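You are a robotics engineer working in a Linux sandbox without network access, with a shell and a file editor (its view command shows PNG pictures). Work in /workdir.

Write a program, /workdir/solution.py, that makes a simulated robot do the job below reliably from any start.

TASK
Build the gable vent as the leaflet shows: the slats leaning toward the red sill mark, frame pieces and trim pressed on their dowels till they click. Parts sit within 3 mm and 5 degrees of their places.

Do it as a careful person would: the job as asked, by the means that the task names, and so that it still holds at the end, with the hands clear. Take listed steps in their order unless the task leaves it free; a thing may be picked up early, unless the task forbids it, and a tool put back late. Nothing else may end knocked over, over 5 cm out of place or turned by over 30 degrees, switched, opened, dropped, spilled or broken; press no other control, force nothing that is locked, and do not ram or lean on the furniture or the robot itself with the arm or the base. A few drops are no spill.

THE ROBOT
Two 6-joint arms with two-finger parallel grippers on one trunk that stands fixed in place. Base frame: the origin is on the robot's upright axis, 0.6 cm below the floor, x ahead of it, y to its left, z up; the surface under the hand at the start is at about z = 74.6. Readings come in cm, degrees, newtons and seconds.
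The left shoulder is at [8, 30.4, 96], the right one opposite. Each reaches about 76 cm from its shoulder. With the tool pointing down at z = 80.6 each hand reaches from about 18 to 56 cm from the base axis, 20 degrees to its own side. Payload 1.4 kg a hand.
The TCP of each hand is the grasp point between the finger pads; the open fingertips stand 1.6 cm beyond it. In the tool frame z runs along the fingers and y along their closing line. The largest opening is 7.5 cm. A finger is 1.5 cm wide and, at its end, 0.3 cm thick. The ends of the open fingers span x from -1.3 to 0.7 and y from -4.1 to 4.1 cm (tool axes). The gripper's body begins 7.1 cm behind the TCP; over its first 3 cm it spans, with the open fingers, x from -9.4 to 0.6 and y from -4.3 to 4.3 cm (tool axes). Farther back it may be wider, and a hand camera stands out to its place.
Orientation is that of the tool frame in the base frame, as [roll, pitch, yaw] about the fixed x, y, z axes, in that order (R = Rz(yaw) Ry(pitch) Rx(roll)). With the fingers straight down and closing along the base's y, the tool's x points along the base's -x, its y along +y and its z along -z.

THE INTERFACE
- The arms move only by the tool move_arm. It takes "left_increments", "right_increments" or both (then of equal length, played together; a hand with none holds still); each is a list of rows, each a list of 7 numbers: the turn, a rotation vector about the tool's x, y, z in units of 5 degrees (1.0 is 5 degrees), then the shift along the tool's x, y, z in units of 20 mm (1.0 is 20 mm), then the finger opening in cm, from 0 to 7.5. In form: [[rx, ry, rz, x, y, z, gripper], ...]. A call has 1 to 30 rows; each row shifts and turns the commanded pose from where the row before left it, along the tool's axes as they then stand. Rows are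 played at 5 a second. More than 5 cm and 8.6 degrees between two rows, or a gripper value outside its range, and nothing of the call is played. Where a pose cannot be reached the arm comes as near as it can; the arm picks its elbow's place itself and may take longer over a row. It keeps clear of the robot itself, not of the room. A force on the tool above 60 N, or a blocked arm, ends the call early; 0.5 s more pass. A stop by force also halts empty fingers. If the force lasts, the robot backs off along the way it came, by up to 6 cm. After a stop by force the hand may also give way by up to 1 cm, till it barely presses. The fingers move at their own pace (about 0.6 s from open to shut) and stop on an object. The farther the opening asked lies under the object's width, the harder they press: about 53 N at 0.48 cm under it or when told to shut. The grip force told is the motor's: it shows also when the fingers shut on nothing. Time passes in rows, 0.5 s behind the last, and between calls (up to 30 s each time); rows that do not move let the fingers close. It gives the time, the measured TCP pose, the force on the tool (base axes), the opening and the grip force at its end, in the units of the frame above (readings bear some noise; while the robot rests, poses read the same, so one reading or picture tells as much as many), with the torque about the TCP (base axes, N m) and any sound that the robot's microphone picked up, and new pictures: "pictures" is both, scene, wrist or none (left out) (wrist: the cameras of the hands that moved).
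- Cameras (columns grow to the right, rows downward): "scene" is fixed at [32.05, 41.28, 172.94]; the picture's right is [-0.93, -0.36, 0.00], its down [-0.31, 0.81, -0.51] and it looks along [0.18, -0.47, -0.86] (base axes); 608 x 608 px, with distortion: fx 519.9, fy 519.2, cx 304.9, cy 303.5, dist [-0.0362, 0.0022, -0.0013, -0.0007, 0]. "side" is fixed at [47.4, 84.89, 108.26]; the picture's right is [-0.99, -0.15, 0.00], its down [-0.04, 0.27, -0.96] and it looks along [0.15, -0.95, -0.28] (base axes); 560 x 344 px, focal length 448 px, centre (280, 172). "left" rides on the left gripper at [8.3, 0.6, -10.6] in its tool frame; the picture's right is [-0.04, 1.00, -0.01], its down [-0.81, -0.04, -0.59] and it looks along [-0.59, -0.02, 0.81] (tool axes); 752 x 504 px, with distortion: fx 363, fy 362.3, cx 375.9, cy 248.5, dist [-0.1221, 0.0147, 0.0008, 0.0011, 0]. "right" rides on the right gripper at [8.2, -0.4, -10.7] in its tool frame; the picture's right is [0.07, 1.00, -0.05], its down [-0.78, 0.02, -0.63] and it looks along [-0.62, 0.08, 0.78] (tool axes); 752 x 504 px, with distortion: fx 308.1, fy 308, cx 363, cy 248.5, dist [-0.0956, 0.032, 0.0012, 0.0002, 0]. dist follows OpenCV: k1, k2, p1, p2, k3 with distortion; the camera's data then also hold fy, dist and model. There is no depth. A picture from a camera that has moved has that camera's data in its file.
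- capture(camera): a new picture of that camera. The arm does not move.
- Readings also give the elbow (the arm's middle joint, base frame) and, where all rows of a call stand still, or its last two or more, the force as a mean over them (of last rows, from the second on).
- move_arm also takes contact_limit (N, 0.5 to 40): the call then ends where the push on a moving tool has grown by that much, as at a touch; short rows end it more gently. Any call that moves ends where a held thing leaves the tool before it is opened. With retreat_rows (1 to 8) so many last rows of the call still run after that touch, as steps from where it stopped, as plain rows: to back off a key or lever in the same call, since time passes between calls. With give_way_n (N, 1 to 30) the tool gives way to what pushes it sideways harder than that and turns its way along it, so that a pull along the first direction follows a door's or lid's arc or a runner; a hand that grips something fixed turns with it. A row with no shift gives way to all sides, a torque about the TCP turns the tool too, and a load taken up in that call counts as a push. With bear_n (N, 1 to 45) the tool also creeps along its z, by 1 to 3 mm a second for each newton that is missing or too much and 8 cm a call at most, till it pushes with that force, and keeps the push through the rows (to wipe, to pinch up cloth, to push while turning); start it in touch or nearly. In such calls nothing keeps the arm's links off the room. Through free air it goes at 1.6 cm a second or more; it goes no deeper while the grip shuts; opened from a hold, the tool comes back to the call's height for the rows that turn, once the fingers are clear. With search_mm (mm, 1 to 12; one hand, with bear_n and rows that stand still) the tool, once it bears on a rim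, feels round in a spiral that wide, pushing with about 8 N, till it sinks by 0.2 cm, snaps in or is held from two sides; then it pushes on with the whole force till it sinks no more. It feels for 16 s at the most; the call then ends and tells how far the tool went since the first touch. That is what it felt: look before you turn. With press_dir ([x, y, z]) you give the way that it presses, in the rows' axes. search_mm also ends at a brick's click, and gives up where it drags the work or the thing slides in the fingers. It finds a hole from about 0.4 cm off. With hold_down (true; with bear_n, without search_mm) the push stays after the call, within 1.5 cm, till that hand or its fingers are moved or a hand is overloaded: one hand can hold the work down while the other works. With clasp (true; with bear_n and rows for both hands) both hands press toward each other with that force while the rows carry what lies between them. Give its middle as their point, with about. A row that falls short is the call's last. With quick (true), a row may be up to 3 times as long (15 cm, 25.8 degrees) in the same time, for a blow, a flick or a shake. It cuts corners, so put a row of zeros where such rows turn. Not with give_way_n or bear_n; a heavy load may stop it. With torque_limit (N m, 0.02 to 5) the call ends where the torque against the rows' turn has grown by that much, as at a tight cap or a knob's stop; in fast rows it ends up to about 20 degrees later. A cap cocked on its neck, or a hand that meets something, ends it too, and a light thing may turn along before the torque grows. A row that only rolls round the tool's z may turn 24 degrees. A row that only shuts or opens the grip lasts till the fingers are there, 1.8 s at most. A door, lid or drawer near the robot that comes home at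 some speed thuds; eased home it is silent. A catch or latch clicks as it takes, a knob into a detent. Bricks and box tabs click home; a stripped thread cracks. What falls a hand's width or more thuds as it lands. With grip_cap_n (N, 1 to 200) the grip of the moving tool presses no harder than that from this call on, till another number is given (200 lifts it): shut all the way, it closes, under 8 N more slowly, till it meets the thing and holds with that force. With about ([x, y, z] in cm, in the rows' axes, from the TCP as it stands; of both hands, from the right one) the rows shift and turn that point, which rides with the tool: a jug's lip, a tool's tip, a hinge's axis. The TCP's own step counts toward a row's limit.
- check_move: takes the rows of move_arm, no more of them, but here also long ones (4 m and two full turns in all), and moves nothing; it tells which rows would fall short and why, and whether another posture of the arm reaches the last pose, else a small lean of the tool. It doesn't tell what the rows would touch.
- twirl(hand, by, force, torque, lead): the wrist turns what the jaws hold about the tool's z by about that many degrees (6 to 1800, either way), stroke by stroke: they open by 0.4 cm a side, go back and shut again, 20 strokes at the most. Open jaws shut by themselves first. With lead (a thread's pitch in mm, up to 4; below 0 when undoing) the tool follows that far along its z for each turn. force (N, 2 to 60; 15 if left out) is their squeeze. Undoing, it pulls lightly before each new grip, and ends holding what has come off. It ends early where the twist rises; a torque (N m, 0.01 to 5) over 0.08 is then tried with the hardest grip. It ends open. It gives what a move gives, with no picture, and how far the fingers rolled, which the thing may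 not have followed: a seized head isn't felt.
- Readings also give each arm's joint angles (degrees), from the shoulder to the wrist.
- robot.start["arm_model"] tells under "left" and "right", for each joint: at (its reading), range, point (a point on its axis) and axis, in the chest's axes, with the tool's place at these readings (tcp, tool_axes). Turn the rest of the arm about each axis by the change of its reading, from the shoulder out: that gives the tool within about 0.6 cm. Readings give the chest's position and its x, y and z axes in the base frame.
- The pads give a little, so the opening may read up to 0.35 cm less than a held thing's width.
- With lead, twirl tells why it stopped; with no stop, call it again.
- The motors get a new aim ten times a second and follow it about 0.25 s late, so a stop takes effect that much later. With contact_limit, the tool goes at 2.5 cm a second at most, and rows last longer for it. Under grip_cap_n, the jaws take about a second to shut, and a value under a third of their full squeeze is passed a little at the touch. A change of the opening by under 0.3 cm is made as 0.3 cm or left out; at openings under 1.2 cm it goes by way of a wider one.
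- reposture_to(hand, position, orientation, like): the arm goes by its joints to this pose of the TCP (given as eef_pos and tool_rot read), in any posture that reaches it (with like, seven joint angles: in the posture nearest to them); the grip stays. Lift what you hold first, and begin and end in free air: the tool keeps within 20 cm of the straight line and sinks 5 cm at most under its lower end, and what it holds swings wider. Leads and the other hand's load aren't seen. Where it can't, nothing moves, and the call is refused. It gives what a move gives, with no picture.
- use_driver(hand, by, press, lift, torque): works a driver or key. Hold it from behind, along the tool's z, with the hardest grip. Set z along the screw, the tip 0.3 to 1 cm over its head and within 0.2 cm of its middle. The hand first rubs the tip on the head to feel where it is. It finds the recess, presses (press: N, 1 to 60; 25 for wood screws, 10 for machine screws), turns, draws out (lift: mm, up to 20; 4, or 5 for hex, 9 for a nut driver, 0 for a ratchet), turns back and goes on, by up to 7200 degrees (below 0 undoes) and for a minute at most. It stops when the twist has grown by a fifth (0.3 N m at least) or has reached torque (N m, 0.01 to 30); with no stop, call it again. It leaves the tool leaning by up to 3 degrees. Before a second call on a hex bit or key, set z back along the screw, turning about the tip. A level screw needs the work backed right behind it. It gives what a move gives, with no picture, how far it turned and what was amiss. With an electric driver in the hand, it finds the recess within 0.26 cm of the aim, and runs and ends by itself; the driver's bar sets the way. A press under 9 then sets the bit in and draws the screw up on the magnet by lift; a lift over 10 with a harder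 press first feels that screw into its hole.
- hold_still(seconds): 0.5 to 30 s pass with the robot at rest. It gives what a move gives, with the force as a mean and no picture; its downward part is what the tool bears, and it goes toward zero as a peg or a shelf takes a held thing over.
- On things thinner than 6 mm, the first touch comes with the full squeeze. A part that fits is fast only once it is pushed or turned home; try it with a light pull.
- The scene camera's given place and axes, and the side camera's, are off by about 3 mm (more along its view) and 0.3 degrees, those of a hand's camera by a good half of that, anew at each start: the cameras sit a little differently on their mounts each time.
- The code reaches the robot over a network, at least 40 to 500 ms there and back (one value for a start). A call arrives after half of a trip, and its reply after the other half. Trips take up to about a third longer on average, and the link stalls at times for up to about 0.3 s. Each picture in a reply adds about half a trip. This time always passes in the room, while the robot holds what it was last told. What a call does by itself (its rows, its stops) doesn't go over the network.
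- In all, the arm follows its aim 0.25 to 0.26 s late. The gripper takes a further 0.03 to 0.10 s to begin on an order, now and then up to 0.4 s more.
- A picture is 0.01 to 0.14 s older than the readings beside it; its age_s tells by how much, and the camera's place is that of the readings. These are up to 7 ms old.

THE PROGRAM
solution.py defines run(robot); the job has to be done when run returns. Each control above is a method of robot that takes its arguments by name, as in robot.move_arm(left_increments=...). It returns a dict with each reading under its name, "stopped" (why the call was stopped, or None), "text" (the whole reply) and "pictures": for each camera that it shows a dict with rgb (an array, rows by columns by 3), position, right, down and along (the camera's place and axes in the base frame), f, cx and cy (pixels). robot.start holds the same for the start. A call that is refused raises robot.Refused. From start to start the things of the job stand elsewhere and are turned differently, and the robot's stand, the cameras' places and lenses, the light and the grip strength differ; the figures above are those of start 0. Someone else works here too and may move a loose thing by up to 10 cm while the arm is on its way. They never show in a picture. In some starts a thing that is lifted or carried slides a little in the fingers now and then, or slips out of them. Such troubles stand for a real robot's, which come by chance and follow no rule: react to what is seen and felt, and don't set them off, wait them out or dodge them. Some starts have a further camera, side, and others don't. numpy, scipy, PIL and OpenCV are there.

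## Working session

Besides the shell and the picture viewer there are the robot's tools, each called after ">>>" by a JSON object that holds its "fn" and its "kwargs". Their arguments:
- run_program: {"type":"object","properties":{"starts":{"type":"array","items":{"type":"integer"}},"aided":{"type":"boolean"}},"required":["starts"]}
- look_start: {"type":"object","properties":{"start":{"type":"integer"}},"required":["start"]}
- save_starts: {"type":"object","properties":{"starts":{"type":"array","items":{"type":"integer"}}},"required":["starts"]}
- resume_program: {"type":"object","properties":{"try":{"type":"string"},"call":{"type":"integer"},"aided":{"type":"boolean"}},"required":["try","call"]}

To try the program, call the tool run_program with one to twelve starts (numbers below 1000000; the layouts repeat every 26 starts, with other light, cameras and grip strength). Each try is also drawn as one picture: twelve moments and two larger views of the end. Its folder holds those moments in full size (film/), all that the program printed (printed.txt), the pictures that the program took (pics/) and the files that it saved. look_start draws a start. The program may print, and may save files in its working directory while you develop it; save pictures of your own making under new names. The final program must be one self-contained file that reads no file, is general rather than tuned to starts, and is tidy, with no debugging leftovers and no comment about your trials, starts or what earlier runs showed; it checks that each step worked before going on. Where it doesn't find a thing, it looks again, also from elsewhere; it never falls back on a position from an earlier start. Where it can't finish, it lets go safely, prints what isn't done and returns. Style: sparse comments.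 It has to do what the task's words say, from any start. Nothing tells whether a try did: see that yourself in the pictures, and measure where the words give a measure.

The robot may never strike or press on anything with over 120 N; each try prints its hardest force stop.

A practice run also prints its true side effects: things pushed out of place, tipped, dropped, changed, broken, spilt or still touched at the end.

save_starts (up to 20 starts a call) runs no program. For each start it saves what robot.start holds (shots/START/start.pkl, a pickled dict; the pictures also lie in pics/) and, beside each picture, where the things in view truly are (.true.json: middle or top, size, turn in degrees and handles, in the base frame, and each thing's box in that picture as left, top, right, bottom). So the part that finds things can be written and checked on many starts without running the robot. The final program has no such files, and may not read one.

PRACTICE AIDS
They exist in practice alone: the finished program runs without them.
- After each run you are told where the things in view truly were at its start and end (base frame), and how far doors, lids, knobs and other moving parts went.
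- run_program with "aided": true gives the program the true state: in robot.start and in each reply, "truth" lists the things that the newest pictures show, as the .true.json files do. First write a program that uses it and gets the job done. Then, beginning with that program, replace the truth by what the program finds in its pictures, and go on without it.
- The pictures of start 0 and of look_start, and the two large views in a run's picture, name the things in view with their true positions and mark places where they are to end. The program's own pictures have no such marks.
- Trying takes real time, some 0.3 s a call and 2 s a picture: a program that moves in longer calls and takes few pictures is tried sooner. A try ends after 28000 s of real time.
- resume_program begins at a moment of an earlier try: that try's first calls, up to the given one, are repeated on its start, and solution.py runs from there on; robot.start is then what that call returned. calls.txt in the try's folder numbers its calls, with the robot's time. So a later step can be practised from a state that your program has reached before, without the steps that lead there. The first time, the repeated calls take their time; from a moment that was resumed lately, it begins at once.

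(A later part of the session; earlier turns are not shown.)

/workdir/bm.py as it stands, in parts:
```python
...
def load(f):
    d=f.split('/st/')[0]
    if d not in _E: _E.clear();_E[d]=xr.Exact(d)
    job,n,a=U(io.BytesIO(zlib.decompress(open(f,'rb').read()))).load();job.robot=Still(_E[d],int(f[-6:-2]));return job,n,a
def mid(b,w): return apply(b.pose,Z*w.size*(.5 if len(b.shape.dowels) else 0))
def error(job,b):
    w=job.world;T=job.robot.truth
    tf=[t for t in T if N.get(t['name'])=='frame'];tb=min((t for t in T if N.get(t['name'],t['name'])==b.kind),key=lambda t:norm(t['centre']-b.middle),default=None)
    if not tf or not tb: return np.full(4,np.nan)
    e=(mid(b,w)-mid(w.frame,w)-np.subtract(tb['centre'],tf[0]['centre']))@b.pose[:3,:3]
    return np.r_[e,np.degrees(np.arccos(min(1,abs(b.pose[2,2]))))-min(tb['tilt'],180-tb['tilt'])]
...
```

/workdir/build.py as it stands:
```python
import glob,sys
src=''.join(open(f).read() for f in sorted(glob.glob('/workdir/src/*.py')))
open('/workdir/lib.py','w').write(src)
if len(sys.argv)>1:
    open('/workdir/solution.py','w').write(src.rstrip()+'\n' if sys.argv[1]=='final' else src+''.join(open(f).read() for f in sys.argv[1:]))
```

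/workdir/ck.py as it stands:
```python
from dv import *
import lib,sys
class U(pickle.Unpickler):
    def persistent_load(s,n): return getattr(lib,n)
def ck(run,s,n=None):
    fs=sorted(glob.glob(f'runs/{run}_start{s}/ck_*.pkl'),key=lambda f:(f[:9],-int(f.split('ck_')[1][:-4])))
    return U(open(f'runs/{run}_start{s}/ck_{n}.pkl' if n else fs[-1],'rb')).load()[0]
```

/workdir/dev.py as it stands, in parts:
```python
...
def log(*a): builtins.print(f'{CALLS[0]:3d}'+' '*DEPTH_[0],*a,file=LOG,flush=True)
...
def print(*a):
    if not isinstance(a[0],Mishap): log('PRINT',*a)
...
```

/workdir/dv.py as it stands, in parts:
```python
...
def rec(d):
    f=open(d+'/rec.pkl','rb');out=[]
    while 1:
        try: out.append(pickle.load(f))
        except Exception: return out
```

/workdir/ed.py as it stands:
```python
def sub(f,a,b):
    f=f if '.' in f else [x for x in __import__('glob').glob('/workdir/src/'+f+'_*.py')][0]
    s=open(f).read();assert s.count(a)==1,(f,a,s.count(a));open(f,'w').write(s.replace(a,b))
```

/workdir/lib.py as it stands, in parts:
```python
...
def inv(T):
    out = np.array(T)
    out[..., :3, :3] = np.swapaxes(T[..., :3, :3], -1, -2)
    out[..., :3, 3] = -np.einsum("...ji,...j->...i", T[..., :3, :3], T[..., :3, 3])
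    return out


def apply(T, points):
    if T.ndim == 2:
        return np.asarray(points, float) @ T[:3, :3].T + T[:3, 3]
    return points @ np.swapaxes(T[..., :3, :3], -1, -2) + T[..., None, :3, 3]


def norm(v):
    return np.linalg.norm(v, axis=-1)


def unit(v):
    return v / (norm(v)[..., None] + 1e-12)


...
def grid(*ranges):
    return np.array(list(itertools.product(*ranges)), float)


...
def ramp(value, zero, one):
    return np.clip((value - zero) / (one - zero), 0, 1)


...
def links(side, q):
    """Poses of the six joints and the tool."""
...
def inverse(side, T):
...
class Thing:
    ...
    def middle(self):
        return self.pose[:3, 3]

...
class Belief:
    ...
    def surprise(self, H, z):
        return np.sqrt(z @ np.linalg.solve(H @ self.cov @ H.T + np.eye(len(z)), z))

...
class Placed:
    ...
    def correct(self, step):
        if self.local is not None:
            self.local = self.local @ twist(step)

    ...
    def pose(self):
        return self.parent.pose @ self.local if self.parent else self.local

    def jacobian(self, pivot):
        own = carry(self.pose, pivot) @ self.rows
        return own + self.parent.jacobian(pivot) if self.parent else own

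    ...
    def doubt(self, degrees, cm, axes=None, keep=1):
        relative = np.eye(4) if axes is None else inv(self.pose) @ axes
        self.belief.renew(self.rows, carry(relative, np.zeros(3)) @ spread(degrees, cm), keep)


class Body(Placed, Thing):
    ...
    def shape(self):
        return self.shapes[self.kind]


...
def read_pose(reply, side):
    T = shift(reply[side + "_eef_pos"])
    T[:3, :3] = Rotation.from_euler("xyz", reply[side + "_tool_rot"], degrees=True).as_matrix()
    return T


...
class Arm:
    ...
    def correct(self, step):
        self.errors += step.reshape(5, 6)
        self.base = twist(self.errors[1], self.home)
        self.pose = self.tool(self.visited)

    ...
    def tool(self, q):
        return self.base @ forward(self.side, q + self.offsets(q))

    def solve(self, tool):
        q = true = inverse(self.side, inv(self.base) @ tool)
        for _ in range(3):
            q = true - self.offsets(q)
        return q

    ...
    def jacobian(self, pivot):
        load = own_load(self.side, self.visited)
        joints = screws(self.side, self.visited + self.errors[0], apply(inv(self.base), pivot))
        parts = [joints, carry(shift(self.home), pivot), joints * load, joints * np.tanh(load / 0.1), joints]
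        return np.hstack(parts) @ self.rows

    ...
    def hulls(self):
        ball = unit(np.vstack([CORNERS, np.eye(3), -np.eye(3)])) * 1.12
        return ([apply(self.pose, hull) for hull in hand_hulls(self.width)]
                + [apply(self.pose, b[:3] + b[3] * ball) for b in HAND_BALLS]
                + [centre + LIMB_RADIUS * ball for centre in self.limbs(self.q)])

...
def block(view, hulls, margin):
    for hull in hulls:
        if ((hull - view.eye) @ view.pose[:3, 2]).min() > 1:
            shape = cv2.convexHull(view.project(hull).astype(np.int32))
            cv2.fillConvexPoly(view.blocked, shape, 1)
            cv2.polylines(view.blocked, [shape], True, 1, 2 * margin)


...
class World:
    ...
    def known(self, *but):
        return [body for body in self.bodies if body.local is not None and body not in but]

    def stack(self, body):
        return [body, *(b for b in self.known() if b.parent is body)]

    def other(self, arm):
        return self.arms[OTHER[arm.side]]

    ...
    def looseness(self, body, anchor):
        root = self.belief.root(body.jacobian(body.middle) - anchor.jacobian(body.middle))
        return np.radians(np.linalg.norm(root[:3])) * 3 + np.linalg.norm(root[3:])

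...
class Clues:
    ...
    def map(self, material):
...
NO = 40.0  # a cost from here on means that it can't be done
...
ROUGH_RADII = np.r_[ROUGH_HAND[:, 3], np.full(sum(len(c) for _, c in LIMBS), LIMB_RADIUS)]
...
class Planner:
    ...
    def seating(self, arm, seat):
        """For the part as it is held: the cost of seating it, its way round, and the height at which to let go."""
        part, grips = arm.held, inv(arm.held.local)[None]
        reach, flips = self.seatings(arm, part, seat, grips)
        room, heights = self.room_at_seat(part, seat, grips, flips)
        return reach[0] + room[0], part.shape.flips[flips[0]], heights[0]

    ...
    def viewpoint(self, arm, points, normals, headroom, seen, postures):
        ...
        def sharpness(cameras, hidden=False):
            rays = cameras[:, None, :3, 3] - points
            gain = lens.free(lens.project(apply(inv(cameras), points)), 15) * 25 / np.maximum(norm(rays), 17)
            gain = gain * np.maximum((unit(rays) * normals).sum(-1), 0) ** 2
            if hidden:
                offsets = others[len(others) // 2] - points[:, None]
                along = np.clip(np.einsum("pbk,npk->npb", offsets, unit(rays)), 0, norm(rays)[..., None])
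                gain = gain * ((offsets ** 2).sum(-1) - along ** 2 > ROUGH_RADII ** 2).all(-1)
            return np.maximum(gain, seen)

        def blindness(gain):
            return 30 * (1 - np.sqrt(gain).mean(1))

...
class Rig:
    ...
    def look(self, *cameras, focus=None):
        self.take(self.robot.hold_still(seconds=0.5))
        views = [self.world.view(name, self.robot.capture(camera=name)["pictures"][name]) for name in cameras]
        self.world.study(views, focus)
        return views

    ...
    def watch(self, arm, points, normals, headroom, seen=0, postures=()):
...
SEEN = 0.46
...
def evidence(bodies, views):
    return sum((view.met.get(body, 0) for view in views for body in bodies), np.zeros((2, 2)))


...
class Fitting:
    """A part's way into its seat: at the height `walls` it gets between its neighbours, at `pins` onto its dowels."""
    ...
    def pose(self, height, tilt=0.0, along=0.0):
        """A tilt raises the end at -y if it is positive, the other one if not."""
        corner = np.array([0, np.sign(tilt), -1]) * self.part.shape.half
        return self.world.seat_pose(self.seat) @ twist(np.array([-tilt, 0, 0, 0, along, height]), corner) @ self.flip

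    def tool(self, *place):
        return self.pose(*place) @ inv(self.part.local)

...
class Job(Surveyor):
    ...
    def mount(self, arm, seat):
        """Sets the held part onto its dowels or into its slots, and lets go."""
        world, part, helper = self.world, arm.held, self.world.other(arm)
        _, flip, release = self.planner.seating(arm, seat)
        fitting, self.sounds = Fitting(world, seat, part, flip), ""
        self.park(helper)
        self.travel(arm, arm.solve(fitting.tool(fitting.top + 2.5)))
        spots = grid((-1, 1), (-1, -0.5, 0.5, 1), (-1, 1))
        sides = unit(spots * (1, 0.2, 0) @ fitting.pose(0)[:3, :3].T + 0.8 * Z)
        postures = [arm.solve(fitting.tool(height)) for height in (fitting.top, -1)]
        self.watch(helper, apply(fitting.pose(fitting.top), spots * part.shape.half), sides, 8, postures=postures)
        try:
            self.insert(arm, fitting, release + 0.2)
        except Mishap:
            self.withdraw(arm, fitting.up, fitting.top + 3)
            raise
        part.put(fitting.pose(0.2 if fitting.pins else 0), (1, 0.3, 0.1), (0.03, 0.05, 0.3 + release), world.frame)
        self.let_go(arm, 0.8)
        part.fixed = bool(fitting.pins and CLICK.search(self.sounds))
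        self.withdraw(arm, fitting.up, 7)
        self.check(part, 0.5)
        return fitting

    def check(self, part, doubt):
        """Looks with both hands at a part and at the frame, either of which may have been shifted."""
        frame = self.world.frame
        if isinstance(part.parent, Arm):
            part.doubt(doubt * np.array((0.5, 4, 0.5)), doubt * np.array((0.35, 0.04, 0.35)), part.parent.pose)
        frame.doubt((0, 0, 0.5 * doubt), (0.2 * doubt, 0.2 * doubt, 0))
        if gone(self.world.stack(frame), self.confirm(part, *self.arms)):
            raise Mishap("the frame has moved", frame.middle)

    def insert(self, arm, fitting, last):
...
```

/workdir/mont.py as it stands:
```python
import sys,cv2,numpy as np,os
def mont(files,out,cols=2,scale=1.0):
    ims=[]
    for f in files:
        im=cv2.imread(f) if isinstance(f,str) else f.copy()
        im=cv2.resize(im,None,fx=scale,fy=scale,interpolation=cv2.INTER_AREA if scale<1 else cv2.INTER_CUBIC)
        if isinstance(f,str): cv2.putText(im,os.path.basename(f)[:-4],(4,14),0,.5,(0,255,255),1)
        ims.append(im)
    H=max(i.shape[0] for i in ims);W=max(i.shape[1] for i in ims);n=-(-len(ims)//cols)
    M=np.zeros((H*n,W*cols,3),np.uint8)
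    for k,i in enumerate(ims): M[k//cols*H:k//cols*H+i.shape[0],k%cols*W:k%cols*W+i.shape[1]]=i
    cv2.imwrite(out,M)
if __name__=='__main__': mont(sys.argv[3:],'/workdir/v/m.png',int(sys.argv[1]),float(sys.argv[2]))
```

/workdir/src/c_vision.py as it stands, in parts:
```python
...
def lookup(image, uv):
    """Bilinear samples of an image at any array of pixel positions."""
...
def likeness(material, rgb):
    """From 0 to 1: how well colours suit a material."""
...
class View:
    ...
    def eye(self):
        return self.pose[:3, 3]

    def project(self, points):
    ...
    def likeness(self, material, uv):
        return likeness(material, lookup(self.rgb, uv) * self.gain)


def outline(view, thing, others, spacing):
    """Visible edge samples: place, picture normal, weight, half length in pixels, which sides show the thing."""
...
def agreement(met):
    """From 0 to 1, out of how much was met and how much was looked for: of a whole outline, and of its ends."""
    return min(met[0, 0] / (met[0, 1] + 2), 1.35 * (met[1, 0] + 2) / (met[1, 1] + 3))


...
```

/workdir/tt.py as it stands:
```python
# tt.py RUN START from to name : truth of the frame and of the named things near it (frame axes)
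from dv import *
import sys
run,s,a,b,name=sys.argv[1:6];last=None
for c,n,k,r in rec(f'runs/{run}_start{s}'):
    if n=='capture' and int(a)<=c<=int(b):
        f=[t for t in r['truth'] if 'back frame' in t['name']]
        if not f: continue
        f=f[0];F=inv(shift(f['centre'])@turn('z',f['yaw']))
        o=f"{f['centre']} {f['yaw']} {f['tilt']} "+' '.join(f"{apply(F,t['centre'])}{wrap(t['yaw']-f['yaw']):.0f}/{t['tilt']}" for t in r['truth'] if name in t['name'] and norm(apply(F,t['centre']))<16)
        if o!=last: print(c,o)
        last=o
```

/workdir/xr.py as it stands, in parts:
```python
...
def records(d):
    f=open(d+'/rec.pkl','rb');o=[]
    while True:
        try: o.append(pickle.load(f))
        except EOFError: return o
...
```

```bash
cd /workdir && cat > bv.py <<'E'
# bv.py RUN start:call ... : overlays (zoomed on the part) after replaying that look with the current lib
from bm import *
def over(v,things,focus,half=110,zoom=3):
    c=v.project(focus.middle[None])[0];ex=v.project(apply(focus.pose,focus.shape.hull));half=int(np.clip(abs(ex-c).max()+25,60,300));zoom=330/half
    M=np.array([[zoom,0,330-zoom*c[0]],[0,zoom,250-zoom*c[1]]]);im=cv2.warpAffine(v.rgb[...,::-1].copy(),M,(660,500),flags=cv2.INTER_CUBIC)
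    cv2.drawContours(im,cv2.findContours(cv2.warpAffine(v.blocked,M,(660,500)),1,1)[0],-1,(120,0,0),1)
    for t in things:
        for p in v.project(lib.outline(v,t,[o for o in things if o is not t],6)[0]): cv2.circle(im,tuple(np.rint((M@[*p,1])*16).astype(int).tolist()),18,(0,255,0) if t is focus else (255,80,0),-1,cv2.LINE_AA,4)
    return im
if __name__=='__main__':
    rows=[]
    for s in sys.argv[2:]:
        st,c=s.split(':');job,n,a=load(f'runs/{sys.argv[1]}_start{st}/st/{int(c):04d}.z');b=a[0];vs=[];look=job.look
        job.look=lambda *c,**k:vs.append(look(*c,**k)) or vs[-1];e0=error(job,b)
        try: getattr(job,n)(*a)
        except lib.Mishap as x: print(x)
        print(s,n,e0,error(job,b),[(round(lib.agreement(v.met[b]),2),int(v.met[b][0,1])) for v in vs[-1]],len(vs))
        ims=[over(v,job.world.known(),b) for v in vs[-1]];rows.append(np.hstack(ims+[0*ims[0]]*(2-len(ims))))
    cv2.imwrite('v/m.png',np.vstack(rows))
E
python3 bv.py 026 5:297 5:683 2:331
```

```text
5:297 check [ 0.01  0.12 -0.02  0.44] [0.01 0.34 0.37 2.15] [(np.float64(0.74), 64), (np.float64(0.3), 30)] 1
5:683 check [ 0.07 -0.    0.2   0.15] [ 0.08  0.09  0.54 -0.01] [(np.float64(0.73), 84), (np.float64(0.0), 0)] 1
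the frame has moved
2:331 check [ 1.34 -0.7  -0.95  0.19] [ 0.57  0.15 -1.74  2.88] [(np.float64(0.65), 85), (np.float64(0.57), 50)] 2
```

View /workdir/v/m.png

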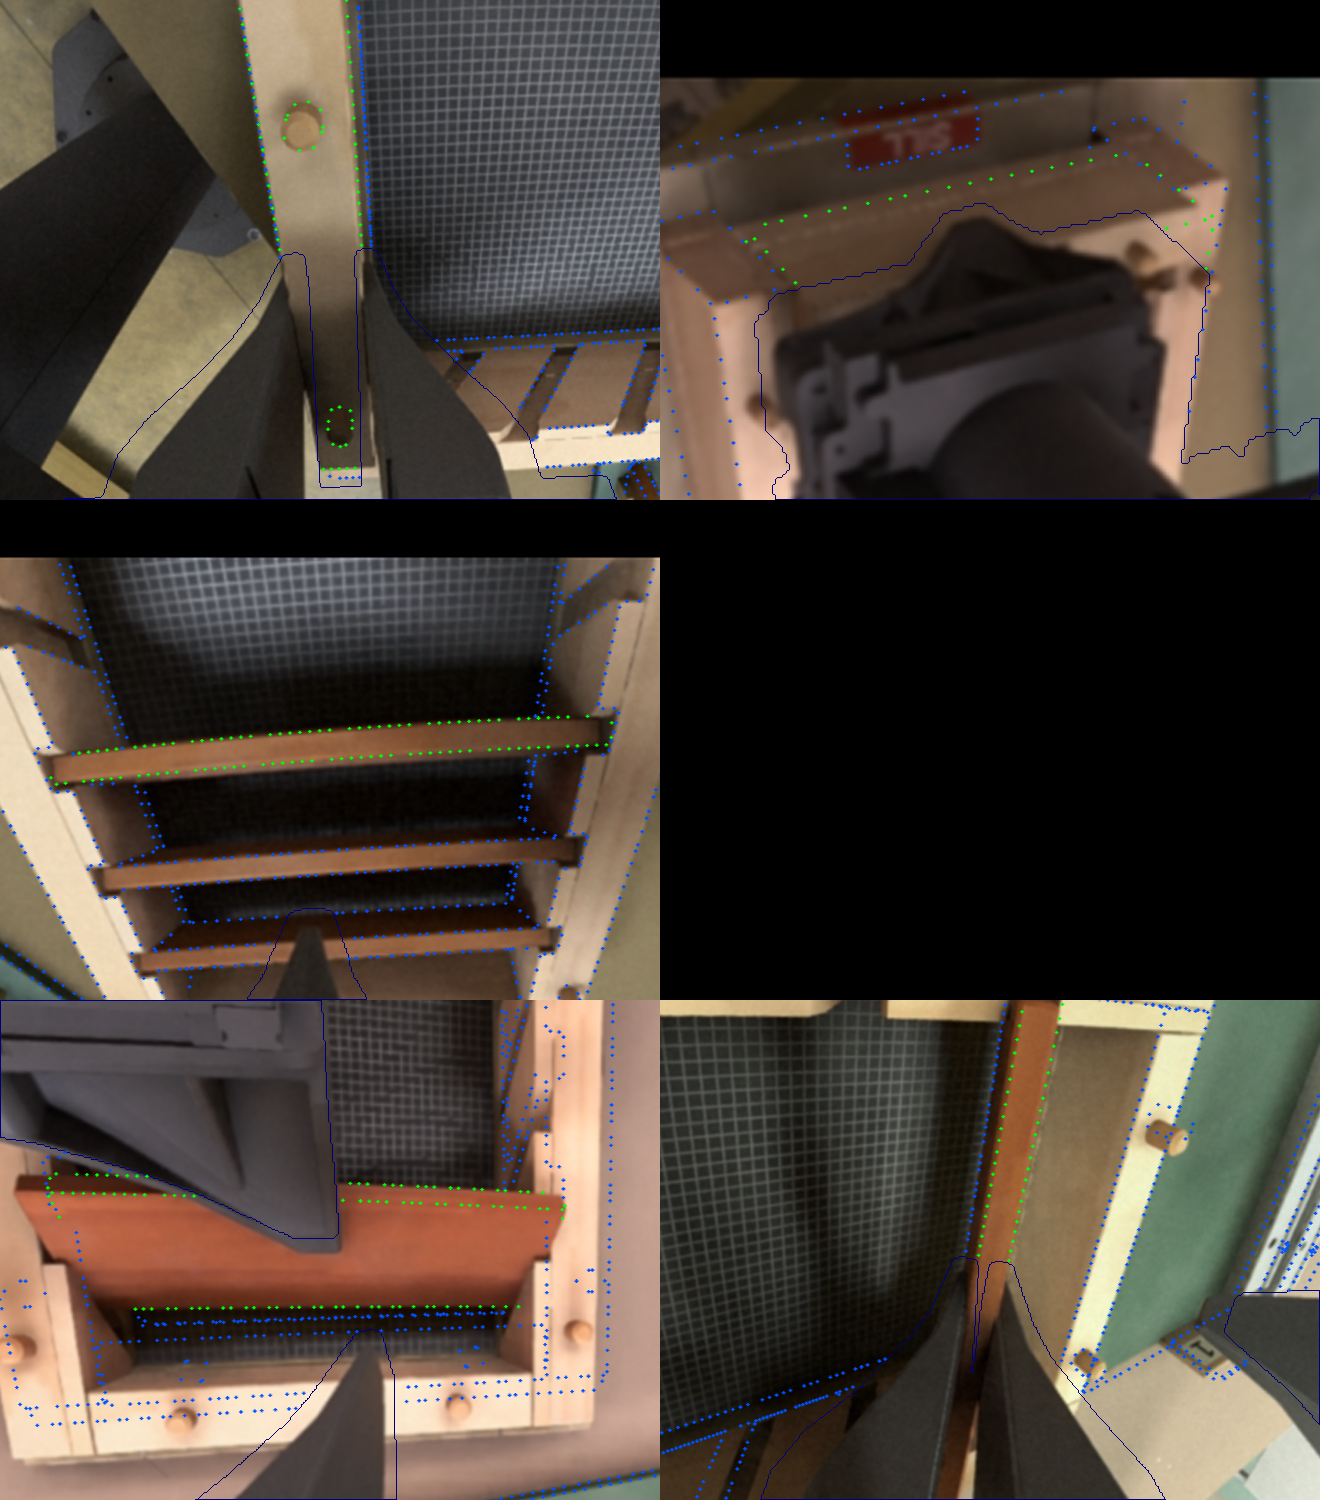

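```bash
cd /workdir && sed -i 's/;job.robot=Still(/;job.world.correct((0,0));job.robot=Still(/' bm.py && python3 bm.py 'runs/026_*' 1 a 2>&1 | tail -12;  LE=0.6 TR=2 python3 bm.py 'runs/026_*' 1 a 2>&1 | tail -12
```

```text
rest free     46 bias [-0.   -0.03  0.05  0.27] rms 0.160 >.25:3 >.4:0 mis 0 q [0.73 0.75 0.84]
rest held     76 bias [ 0.03 -0.02  0.06  0.02] rms 0.195 >.25:10 >.4:5 mis 1 q [0.6  0.65 0.76]
rest mount   177 bias [-0.02 -0.01  0.04 -0.02] rms 0.114 >.25:2 >.4:1 mis 0 q [0.63 0.65 0.76]
rest seated  124 bias [-0.   -0.02  0.04  0.19] rms 0.102 >.25:0 >.4:0 mis 0 q [0.65 0.71 0.78]
slat free     34 bias [-0.01  0.03  0.05  0.29] rms 0.151 >.25:2 >.4:0 mis 0 q [0.59 0.65 0.79]
slat held     49 bias [0.   0.05 0.14 0.43] rms 0.316 >.25:28 >.4:13 mis 0 q [0.57 0.61 0.73]
slat mount    98 bias [-0.02 -0.    0.04 -0.11] rms 0.138 >.25:4 >.4:1 mis 2 q [0.48 0.54 0.74]
slat seated   37 bias [ 0.01  0.    0.03 -0.77] rms 0.215 >.25:8 >.4:4 mis 0 q [0.58 0.61 0.74]
stack q [0.55 0.63 0.67 0.73]
0:0042ffM0.20 0:0460sh0.52 1:0660thM0.30 1:0675th0.89 1:0682th0.91 2:0331sm1.40 2:0336ss0.31 2:0421sh0.50 2:0455sh0.75 5:0297rm0.43 5:0477rh0.59 5:0632sh0.55 5:0687ss0.32 5:0699ss0.51 5:0708ss0.59 5:0712ss0.55 5:0720ss0.50 5:0888smM0.45 5:0924smM0.40 5:0969sm0.30 6:0601sh0.89 6:0605sh0.66
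rest free     46 bias [-0.   -0.03  0.04  0.3 ] rms 0.159 >.25:3 >.4:0 mis 0 q [0.73 0.76 0.83]
rest held     76 bias [ 0.03 -0.02  0.06  0.1 ] rms 0.187 >.25:9 >.4:2 mis 2 q [0.58 0.63 0.75]
rest mount   177 bias [-0.02 -0.01  0.04 -0.01] rms 0.109 >.25:2 >.4:0 mis 0 q [0.62 0.64 0.75]
rest seated  124 bias [-0.   -0.02  0.04  0.18] rms 0.108 >.25:4 >.4:0 mis 0 q [0.52 0.64 0.77]
slat free     34 bias [-0.01  0.03  0.05  0.34] rms 0.149 >.25:2 >.4:0 mis 0 q [0.58 0.65 0.78]
slat held     49 bias [0.01 0.05 0.13 0.38] rms 0.291 >.25:21 >.4:11 mis 0 q [0.55 0.6  0.72]
slat mount    98 bias [-0.01 -0.01  0.04 -0.05] rms 0.148 >.25:5 >.4:2 mis 1 q [0.48 0.53 0.72]
slat seated   37 bias [ 0.02  0.    0.03 -0.8 ] rms 0.213 >.25:8 >.4:4 mis 0 q [0.56 0.61 0.73]
stack q [0.55 0.62 0.66 0.72]
0:0042ffM0.20 1:0660thM0.35 1:0675thM0.27 2:0331sm1.46 2:0336ss0.35 2:0421sh0.50 2:0455sh0.62 5:0477rh0.59 5:0687ss0.34 5:0699ss0.50 5:0708ss0.44 5:0712ss0.55 5:0720ss0.54 5:0888smM0.43 5:0924sm1.26 5:1041sm0.36 6:0601sh0.53 7:0490sh0.51
```

```bash
cd /workdir && LE=0.45 TR=1.5 python3 bv.py 026 5:888 5:924 1:660 | sed 's/np.float64//g'; grep -A12 -m1 '^32[0-9]' runs/026_start2/log.txt | cut -c1-150; python3 tt.py 026 2 315 340 'cedar slat' 2>&1 | tail
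```

```text
5:888 check [-0.18  0.07 -0.02 -0.13] [-0.06  0.05 -0.01 -0.21] [((0.62), 29), ((0.36), 53)] 1
5:924 check [-0.13  0.03  0.04 -1.09] [ 0.24  0.01 -1.23 -5.28] [((0.53), 48), ((0.61), 51)] 2
the short trim isn't where it should be
1:660 confirm [-1.04  1.16 -1.28  2.08] [-1.03  1.23 -1.33  2.41] [((0.32), 48), ((0.0), 0)] 1
320   see l ra74/117 ri70/108 fr71/87 bo73/118 SL90/68 
320   see r ri76/209 fr66/79 SL83/78 [-0.54 -0.74  0.03 -0.06  0.04  0.61]
320   offs [0.12 0.27 8.71] [0.12 0.27 8.7 ]
323   settle 0.06/0.12 in 2
326   see l bo73/118 ra68/117 fr72/82 SL76/109 
326   see r ri72/221 fr64/69 SL84/78 [-0.02 -0.06 -0.02 -0.   -0.01 -0.01]
328   settle 0.06/0.1 in 2
330   felt [ 1.54 -0.41  1.17] [ 1.42 -0.41  1.02]
334   see l le69/138 ra75/101 fr71/71 bo72/117 SL65/91 
334   see r ra64/101 ri33/95 fr65/64 le43/56 lo79/114 SL70/75 [ 0.51 -2.95  0.04  0.2   0.07 -0.41]
334   offs [ 0.74 -0.57  0.99] [ 0.76 -0.57  0.87]
339   see l ri70/163 le71/152 bo25/112 ra69/102 fr70/79 SL65/93 
339   see r ri76/199 ra80/107 bo34/58 fr52/109 SL83/92 [ 0.11 -0.78 -0.02  0.07  0.   -0.29]
315 [37.8, 4.5, 76.0] -5.0 0 
319 [37.8, 4.5, 76.0] -5.0 0 [-0.37  3.08  9.5 ]0/36
325 [37.8, 4.5, 76.0] -5.0 0 [0.23 4.24 7.5 ]-3/35
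333 [38.5, 6.2, 76.0] -4.0 0 [0.04 6.62 4.1 ]-1/37
338 [38.5, 6.2, 76.0] -4.0 0 [0.05 7.92 2.3 ]0/36
```

View /workdir/v/m.png

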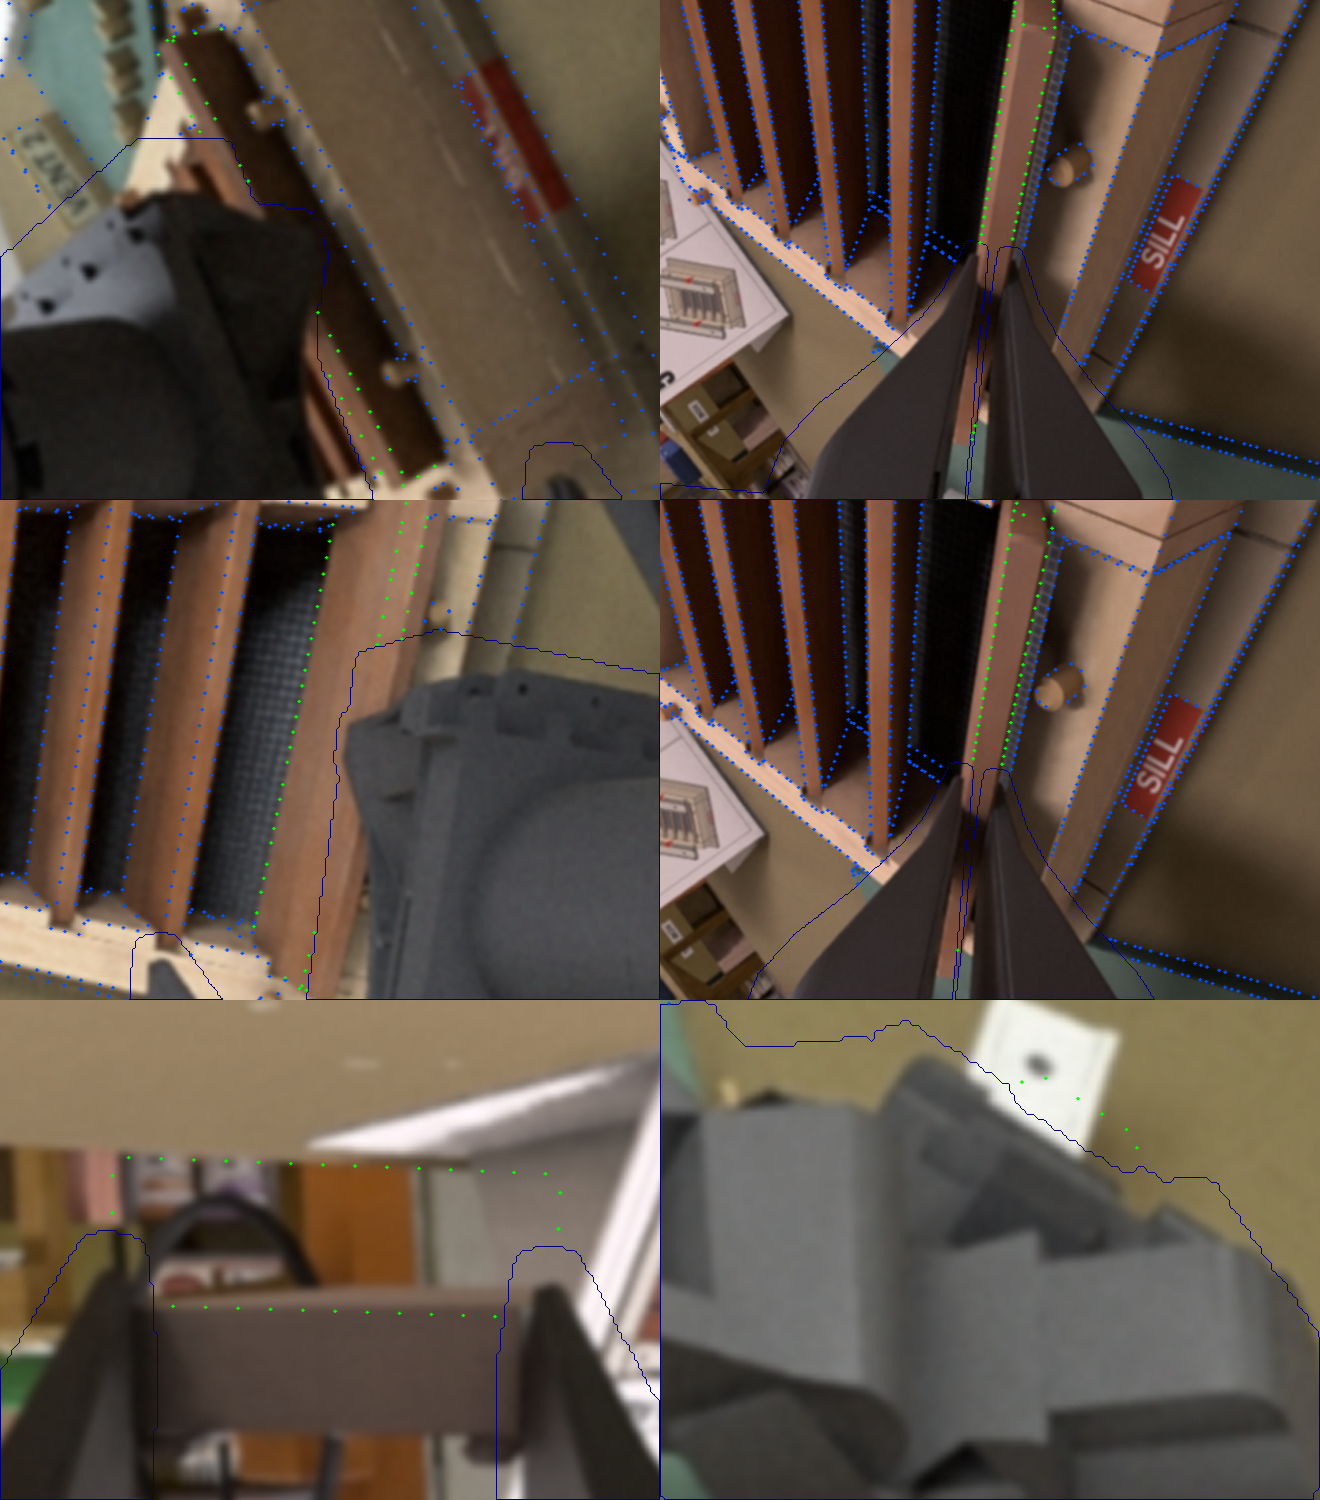

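```bash
cd /workdir && cat > /tmp/cs.py <<'E'
import sys;sys.path.insert(0,'/workdir')
from bm import *
def one(f):
    job,n,a=load(f);b=a[0];vs=[];look=job.look
    job.look=lambda *c,**k:vs.append(look(*c,**k)) or vs[-1]
    try: getattr(job,n)(*a)
    except lib.Mishap: return []
    if not norm(error(job,b)[:3])<.3 or b.kind=='frame': return []
    o=[]
    for v in vs[-1]:
        if not v.arm: continue
        p,nrm,_,_,sides,_=lib.outline(v,b,job.world.known(b),12);uv=v.project(p)
        for s,k in zip(sides.T,(-3,3)):
            o+=[(b.shape.material,*c) for c in lib.lookup(v.rgb,uv[s]+k*nrm[s])*v.gain]
    return o
with mp.Pool(2) as p: R=sum(p.map(one,sorted(glob.glob('runs/026_*/st/*.z'))[::3],10),[])
ims=[]
for m in('pine','cedar','white'):
    c=np.array([r[1:] for r in R if r[0]==m]);L=lib.likeness(m,c);print(m,len(c),(L<.5).mean())
    g=np.log(c+12);u,w=g[:,0]-g[:,1],g[:,1]-g[:,2];im=np.full((480,480,3),128,np.uint8)
    for t in np.arange(-.2,1,.1): x=int((t+.3)*400);im[:,x:x+1]=im[479-x:480-x]=90 if abs(t)>.01 else 0
    for a,b,cc,l in zip(u,w,c,L): cv2.circle(im,(int((a+.3)*400),479-int((b+.3)*400)),1,np.clip(cc[::-1],0,255).tolist(),-1)
    ims.append(im)
cv2.imwrite('v/m.png',np.hstack(ims))
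E
python3 /tmp/cs.py
```

```text
pine 8605 0.004299825682742592
cedar 3766 0.02257036643653744
white 6549 0.011452130096197893
```

View /workdir/v/m.png

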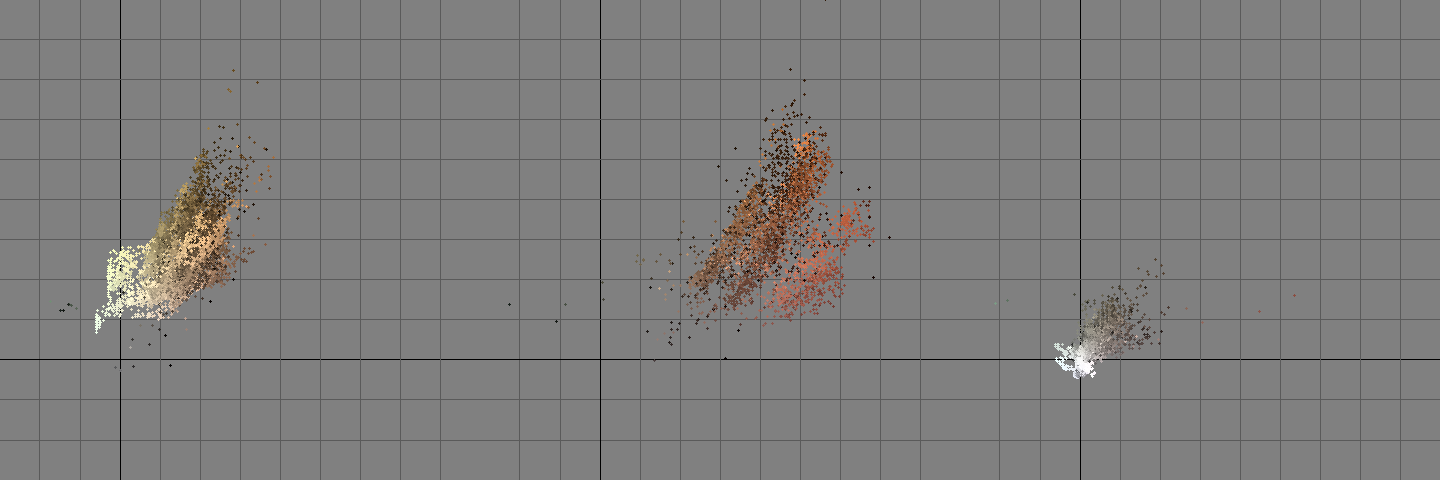

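```bash
cd /workdir && cat > /tmp/e.py <<'E'
from ed import sub
sub('c','''ramp(red, 0.18, 0.3)''','''ramp(red - 0.25 * yellow, 0.1, 0.2)''')
sub('c','''ramp(abs(red), 0.17, 0.11)''','''ramp(abs(red) - 0.08 * shade, 0.17, 0.11)''')
sub('c','''clear[side] *= 0.15 + 0.85 * like''','''clear[side] *= P("FL",.25) + (1-P("FL",.25)) * like''')
sub('c','P("LE",0.35)','P("LE",0.45)')
sub('e','P("TR",1)','P("TR",1.5)')
sub('e','''                groups = [[b for b in waiting if self.looseness(b, anchor) < 0.3] for anchor in waiting[:4]]
''','''                groups = [[b for b in waiting if self.together(b, anchor)] for anchor in waiting[:4]]
''')
sub('e','''    def looseness(self, body, anchor):
        root = self.belief.root(body.jacobian(body.middle) - anchor.jacobian(body.middle))
        return np.radians(np.linalg.norm(root[:3])) * 3 + np.linalg.norm(root[3:])
''','''    def together(self, body, anchor):
        root, vent = self.belief.root(body.jacobian(body.middle) - anchor.jacobian(body.middle)), self.stack(self.frame)
        return (body in vent) == (anchor in vent) and np.linalg.norm(root[:3]) / 20 + np.linalg.norm(root[3:]) < 0.3
''')
sub('e','''        if restless and whole.quality > 0.5 and any(self.belief.surprise(*sighting()) > 6 for sighting in sightings):
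            group[0].doubt(3, 0.5)
''','''        surprises = [self.belief.surprise(*sighting()) for sighting in sightings if sighting.quality > 0.5]
        if restless and max(surprises, default=0) > 6:
            group[0].doubt(3, 0.5)
        elif group[0] in self.stack(self.frame) and whole.count > 100 and min(surprises, default=0) > 5:
            self.frame.doubt((0, 0, 3), (1, 1, 0))
''')
sub('e','for widen in (1.3, 4):','for widen in (P("WI",1.3), 4):')
sub('e','''starts, degrees, cm, axes=None):''','''starts, least, degrees, cm, axes=None):''')
sub('e','''        if best.quality > 0.52:''','''        if best.quality > least:''')
sub('e','''        return best.quality > 0.52''','''        return best.quality > least''')
sub('i','''frame, starts, (0.1''','''frame, starts, 0.52, (0.1''')
sub('i','''        if isinstance(body.parent, Arm) and agreement(evidence([body], views)) < SEEN + 0.08:''','''        grade = agreement(evidence([body], views))
        if isinstance(body.parent, Arm) and grade < SEEN + 0.08:''')
sub('i','''body, starts, (1.5''','''body, starts, max(grade + 0.14, SEEN + 0.04), (1.5''')
sub('i','SEEN = 0.46','SEEN = 0.43')
sub('j','''np.array((0.5, 4, 0.5)), doubt * np.array((0.35, 0.04, 0.35))''','''np.array((0.3, 4, 0.3)), doubt * np.array((0.35, 0.02, 0.35))''')
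E
PYTHONPATH=. python3 /tmp/e.py; python3 build.py; python3 bm.py 'runs/026_*' 1 a 2>&1 | tail -10;  WI=0.8 python3 bm.py 'runs/026_*' 1 a 2>&1 | tail -10
```

```text
rest free     46 bias [-0.   -0.03  0.04  0.28] rms 0.160 >.25:3 >.4:0 mis 0 q [0.73 0.76 0.84]
rest held     76 bias [ 0.03 -0.02  0.06  0.02] rms 0.200 >.25:11 >.4:4 mis 0 q [0.59 0.64 0.76]
rest mount   177 bias [-0.02 -0.01  0.04 -0.05] rms 0.108 >.25:1 >.4:0 mis 0 q [0.63 0.65 0.76]
rest seated  124 bias [-0.   -0.02  0.04  0.19] rms 0.105 >.25:2 >.4:0 mis 0 q [0.63 0.68 0.78]
slat free     34 bias [-0.01  0.04  0.05  0.32] rms 0.149 >.25:2 >.4:0 mis 0 q [0.67 0.72 0.8 ]
slat held     49 bias [0.   0.06 0.14 0.39] rms 0.295 >.25:25 >.4:10 mis 0 q [0.56 0.66 0.73]
slat mount    98 bias [-0.01 -0.01  0.04 -0.09] rms 0.140 >.25:6 >.4:0 mis 0 q [0.6  0.62 0.73]
slat seated   37 bias [ 0.01  0.    0.04 -0.77] rms 0.203 >.25:7 >.4:4 mis 0 q [0.6  0.63 0.75]
stack q [0.59 0.63 0.68 0.73]
0:0042ffM0.21 0:0460sh0.52 1:0660th2.21 1:0675th1.07 1:0682th1.12 2:0383sh0.51 2:0421sh0.53 5:0477rh0.55 5:0632sh0.50 5:0687ss0.33 5:0699ss0.50 5:0708ss0.45 5:0712ss0.57 5:0720ss0.53 5:0847sm0.31 5:1041sm0.36
rest free     46 bias [-0.   -0.03  0.04  0.27] rms 0.159 >.25:3 >.4:0 mis 0 q [0.74 0.75 0.84]
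rest held     76 bias [ 0.03 -0.02  0.06  0.11] rms 0.193 >.25:10 >.4:4 mis 0 q [0.62 0.65 0.76]
rest mount   177 bias [-0.02 -0.01  0.04 -0.02] rms 0.107 >.25:0 >.4:0 mis 0 q [0.62 0.65 0.76]
rest seated  124 bias [-0.   -0.02  0.04  0.19] rms 0.105 >.25:2 >.4:0 mis 0 q [0.63 0.67 0.78]
slat free     34 bias [-0.01  0.03  0.05  0.32] rms 0.149 >.25:2 >.4:0 mis 0 q [0.66 0.72 0.8 ]
slat held     49 bias [0.01 0.06 0.12 0.57] rms 0.291 >.25:23 >.4:10 mis 0 q [0.55 0.62 0.73]
slat mount    98 bias [-0.01  0.    0.04 -0.03] rms 0.139 >.25:5 >.4:0 mis 0 q [0.58 0.62 0.73]
slat seated   37 bias [ 0.01  0.    0.03 -0.82] rms 0.196 >.25:7 >.4:3 mis 0 q [0.62 0.65 0.76]
stack q [0.59 0.63 0.68 0.73]
0:0042ffM0.21 1:0660th2.76 2:0383sh0.51 5:0477rh0.53 5:0632sh0.51 5:0687ss0.33 5:0699ss0.50 5:0708ss0.45 5:0712ss0.50 5:0720ss0.37 5:1041sm0.36 7:0351sh0.61
```

```bash
cd /workdir && cat > /tmp/e.py <<'E'
from ed import sub
sub('c','''P("FL",.25) + (1-P("FL",.25)) * like''','''0.25 + 0.75 * like''')
sub('c','P("LE",0.45)','0.45  # pixels')
sub('e','''        trust = P("TR",1.5)
        info, pull = trust * axes.T @ fit.info @ axes, trust * axes.T @ fit.pull''','''        info, pull = 1.5 * axes.T @ fit.info @ axes, 1.5 * axes.T @ fit.pull''')
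sub('e','P("WI",1.3), 4','0.9, 4')
sub('j','''        spots = grid((-1, 1), (-1, -0.5, 0.5, 1), (-1, 1))
        sides = unit(spots * (1, 0.2, 0) @ fitting.pose(0)[:3, :3].T + 0.8 * Z)
        postures = [arm.solve(fitting.tool(height)) for height in (fitting.top, -1)]
        self.watch(helper, apply(fitting.pose(fitting.top), spots * part.shape.half), sides, 8, postures=postures)
''','''        self.oversee(helper, fitting)
''')
sub('j','''    def check(self''','''    def oversee(self, helper, fitting):
        spots = grid((-1, 1), (-1, -0.5, 0.5, 1), (-1, 1))
        sides = unit(spots * (1, 0.2, 0) @ fitting.pose(0)[:3, :3].T + P("UP",.8) * Z)
        postures = [fitting.part.parent.solve(fitting.tool(height)) for height in (fitting.top, -1)]
        self.watch(helper, apply(fitting.pose(fitting.top), spots * fitting.part.shape.half), sides, 8, postures=postures)

    def check(self''')
sub('g','''along ** 2 > ROUGH_RADII ** 2)''','''along ** 2 > (ROUGH_RADII + P("MG",0)) ** 2)''')
E
PYTHONPATH=. python3 /tmp/e.py; python3 build.py; cat > hv.py <<'E'
from bm import *
import copy
def sigma(job,fit,helper,h):
    w=job.world;arm=fit.part.parent;q0=arm.q;arm.q=arm.solve(fit.tool(h));arm.visited=arm.q;arm.correct(np.zeros(30))
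    v=copy.copy(helper.lens);v.blocked=0*v.blocked;v.pose=helper.camera.pose
    for a in w.arms.values(): lib.block(v,a.hulls(),5 if a is helper else 2)
    b=fit.part;p,n,wt,_,sides,lines=lib.outline(v,b,w.known(b),7);arm.q=q0
    info=np.diag([1/4.,1/.35,1/.35])**2
    if len(p):
        uv=v.project(p);sl=np.einsum("nak,nk->na",v.project(p[:,None]+.01*np.eye(3))-uv[:,None],n)*100;R=b.pose[:3,:3]
        J=np.c_[np.radians(np.cross(p-b.middle,sl))@R[:,0],sl@R[:,1:]];wt=wt*.5
        for l in set(lines): k=lines==l;s=wt[k]@J[k];info=info+(J[k].T*wt[k])@J[k]-np.outer(s,s)/(wt[k].sum()+5)
    C=np.linalg.inv(info);L=np.radians(b.shape.half[1])
    return np.sqrt([C[1,1],max(np.array([s*L,0,1])@C@[s*L,0,1] for s in(1,-1))])
def one(f):
    job,n,a=load(f);b=a[0]
    if n!='check' or a[1]!=1.3: return
    seat=next(s for s in job.seats if not s.part);arm=b.parent;helper=job.world.other(arm)
    fit=lib.Fitting(job.world,seat,b,job.planner.seating(arm,seat)[1]);lib.RANDOM=np.random.default_rng(1)
    def go(a,stops): a.q=stops[-1];a.visited=a.q;a.correct(np.zeros(30))
    go(helper,[helper.rest]);job.go_through=go;job.oversee(helper,fit)
    d=lib.apply(lib.inv(b.pose),helper.camera.pose[:3,3])
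    return b.kind,np.r_[sigma(job,fit,helper,fit.top+.4),sigma(job,fit,helper,1.5),norm(d),abs(d[0])/norm(d)]
if __name__=='__main__':
    with mp.Pool(2) as p: R=[r for r in p.map(one,sorted(glob.glob(sys.argv[1]+'/st/*.z')),10) if r]
    for k in('jamb','rail','slat','long trim','short trim'):
        E=np.array([r[1] for r in R if k in r[0]]);print(f'{k:11}',len(E),np.median(E,0),E[:,:4].max(0))
E
python3 hv.py 'runs/026_*' 2>&1 | tail -5; UP=.4 MG=.7 python3 hv.py 'runs/026_*' 2>&1 | tail -5;  UP=.2 MG=.7 python3 hv.py 'runs/026_*' 2>&1 | tail -5
```

```text
jamb        12 [ 0.02  0.03  0.02  0.03 31.62  0.83] [0.04 0.06 0.04 0.05]
rail        13 [ 0.03  0.05  0.03  0.05 30.03  0.82] [0.04 0.07 0.06 0.08]
slat        32 [ 0.03  0.04  0.05  0.07 29.32  0.69] [0.06 0.16 0.15 0.19]
long trim   10 [ 0.04  0.03  0.04  0.03 32.88  0.91] [0.05 0.04 0.05 0.04]
short trim  10 [ 0.03  0.03  0.03  0.03 27.93  0.9 ] [0.05 0.11 0.05 0.12]
jamb        12 [ 0.02  0.03  0.02  0.03 28.62  0.93] [0.03 0.04 0.03 0.04]
rail        13 [ 0.02  0.03  0.02  0.04 29.25  0.96] [0.04 0.06 0.05 0.08]
slat        32 [ 0.03  0.04  0.05  0.05 29.96  0.79] [0.06 0.16 0.22 0.24]
long trim   10 [ 0.04  0.03  0.04  0.03 30.01  0.96] [0.05 0.04 0.05 0.04]
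short trim  10 [ 0.04  0.03  0.04  0.03 27.23  0.97] [0.35 0.57 0.35 0.57]
jamb        12 [ 0.02  0.03  0.02  0.03 30.57  0.95] [0.03 0.04 0.03 0.04]
rail        13 [ 0.02  0.04  0.02  0.04 28.14  0.96] [0.35 0.6  0.35 0.6 ]
slat        32 [ 0.03  0.04  0.05  0.05 30.45  0.81] [0.06 0.14 0.16 0.21]
long trim   10 [ 0.04  0.03  0.04  0.03 31.2   0.97] [0.05 0.04 0.05 0.04]
short trim  10 [ 0.04  0.03  0.04  0.03 27.75  0.98] [0.35 0.57 0.35 0.57]
```

```bash
cd /workdir && cat > /tmp/e.py <<'E'
from ed import sub
sub('j','P("UP",.8)','0.55')
sub('g','P("MG",0)','0.5')
sub('c','''import os;P=lambda n,d:float(os.environ.get(n,d))
''','')
sub('g','''        return (q[0], sharpness(cameras, True)[0]) if costs[0] < NO else (None, seen)''','''        gain = sharpness(cameras, True)
        return (q[0], gain[0]) if costs[0] < NO + blindness(gain) else (None, seen)''')
E
PYTHONPATH=. python3 /tmp/e.py; python3 build.py; cat > /tmp/bd.py <<'E'
import sys;sys.path.insert(0,'/workdir')
from dv import *
import lib,xr
for d in sorted(glob.glob('runs/02[2-9]*')):
    if not glob.glob(d+'/rec.pkl'): continue
    for c,n,k,r in xr.records(d):
        t=[(a,v) for a,v in r.items() if 'out of reach' in a]
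        if t and 'body' in str(t):
            side=[s for s in('left','right') if s+'_increments' in k][0];T=lib.read_pose(r,side);q=lib.inverse(side,T);L=lib.links(side,q)
            print(d[5:],c,side,q.round(),'tcp',T[:3,3].round(),'cam',lib.apply(T,(8.8,0,-11.6)).round(),'j4',L[3][:3,3].round(),'j5',L[4][:3,3].round(),'elb',L[2][:3,3].round());last=t
print(last)
E
python3 /tmp/bd.py
```

```text
024_start18 82 right [ 74.  62. -47. -37. -50. -63.] tcp [32. 21. 87.] cam [17. 21. 87.] j4 [ 20.  18. 108.] j5 [ 21.  21. 101.] elb [ 13.  -6. 108.]
024_start18 103 right [ 75.  61. -45. -34. -50. -66.] tcp [30. 21. 87.] cam [16. 21. 87.] j4 [ 19.  19. 108.] j5 [ 20.  21. 101.] elb [ 13.  -6. 109.]
024_start18 123 right [ 73.  61. -43. -40. -50. -63.] tcp [32. 21. 86.] cam [18. 21. 86.] j4 [ 21.  18. 107.] j5 [ 22.  21. 100.] elb [ 13.  -6. 109.]
024_start18 143 right [ 79.  73. -54. -31. -39. 106.] tcp [31. 23. 84.] cam [30. 23. 98.] j4 [ 16.  21. 101.] j5 [17. 23. 94.] elb [ 11.  -3. 104.]
026_start0 343 left [-88. -20.  42. -68.  40.  89.] tcp [ 15.  -4. 102.] cam [  1.  -2. 104.] j4 [  7.  12. 117.] j5 [  7.   7. 112.] elb [  6.  37. 121.]
026_start5 637 left [  8. -41.  54. -52. -26.   7.] tcp [27. 25. 97.] cam [13. 27. 99.] j4 [ 16.  31. 116.] j5 [ 20.  32. 111.] elb [ -9.  28. 116.]
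026_start5 755 left [ 12. -32.  47. -35. -57. -21.] tcp [ 24.  20. 100.] cam [ 13.  30. 101.] j4 [ 19.  33. 118.] j5 [ 21.  33. 111.] elb [ -6.  27. 118.]
026_start5 771 left [ 22. -42.  51. -36. -33. -29.] tcp [24. 29. 96.] cam [10. 35. 99.] j4 [ 15.  33. 118.] j5 [ 18.  35. 111.] elb [ -9.  24. 116.]
[('left hand out of reach, approached as far as the arm can', "row 10 (row 10: the arm would meet the robot's body; short by 0.8 cm and 2.0 degrees)")]
```

```bash
cd /workdir && ls runs/026_start0 runs/026_start0/film | head -50 | tr '\n' ' '; python3 mont.py 2 1.0 start0/pics/000_side.png start0/pics/000_scene.png
```

```text
runs/026_start0: calls.txt ck_112.pkl ck_164.pkl ck_212.pkl ck_298.pkl ck_372.pkl ck_409.pkl ck_41.pkl ck_448.pkl ck_488.pkl ck_527.pkl ck_564.pkl ck_622.pkl ck_693.pkl ck_748.pkl film film.png log.txt ov pics printed.txt rec.pkl solution.py st  runs/026_start0/film: 00_0s.png 01_66s.png 02_210s.png 03_358s.png 04_560s.png 05_691s.png 06_875s.png 07_1005s.png 08_1093s.png 09_1186s.png 10_1277s.png 11_1427s.png 
```

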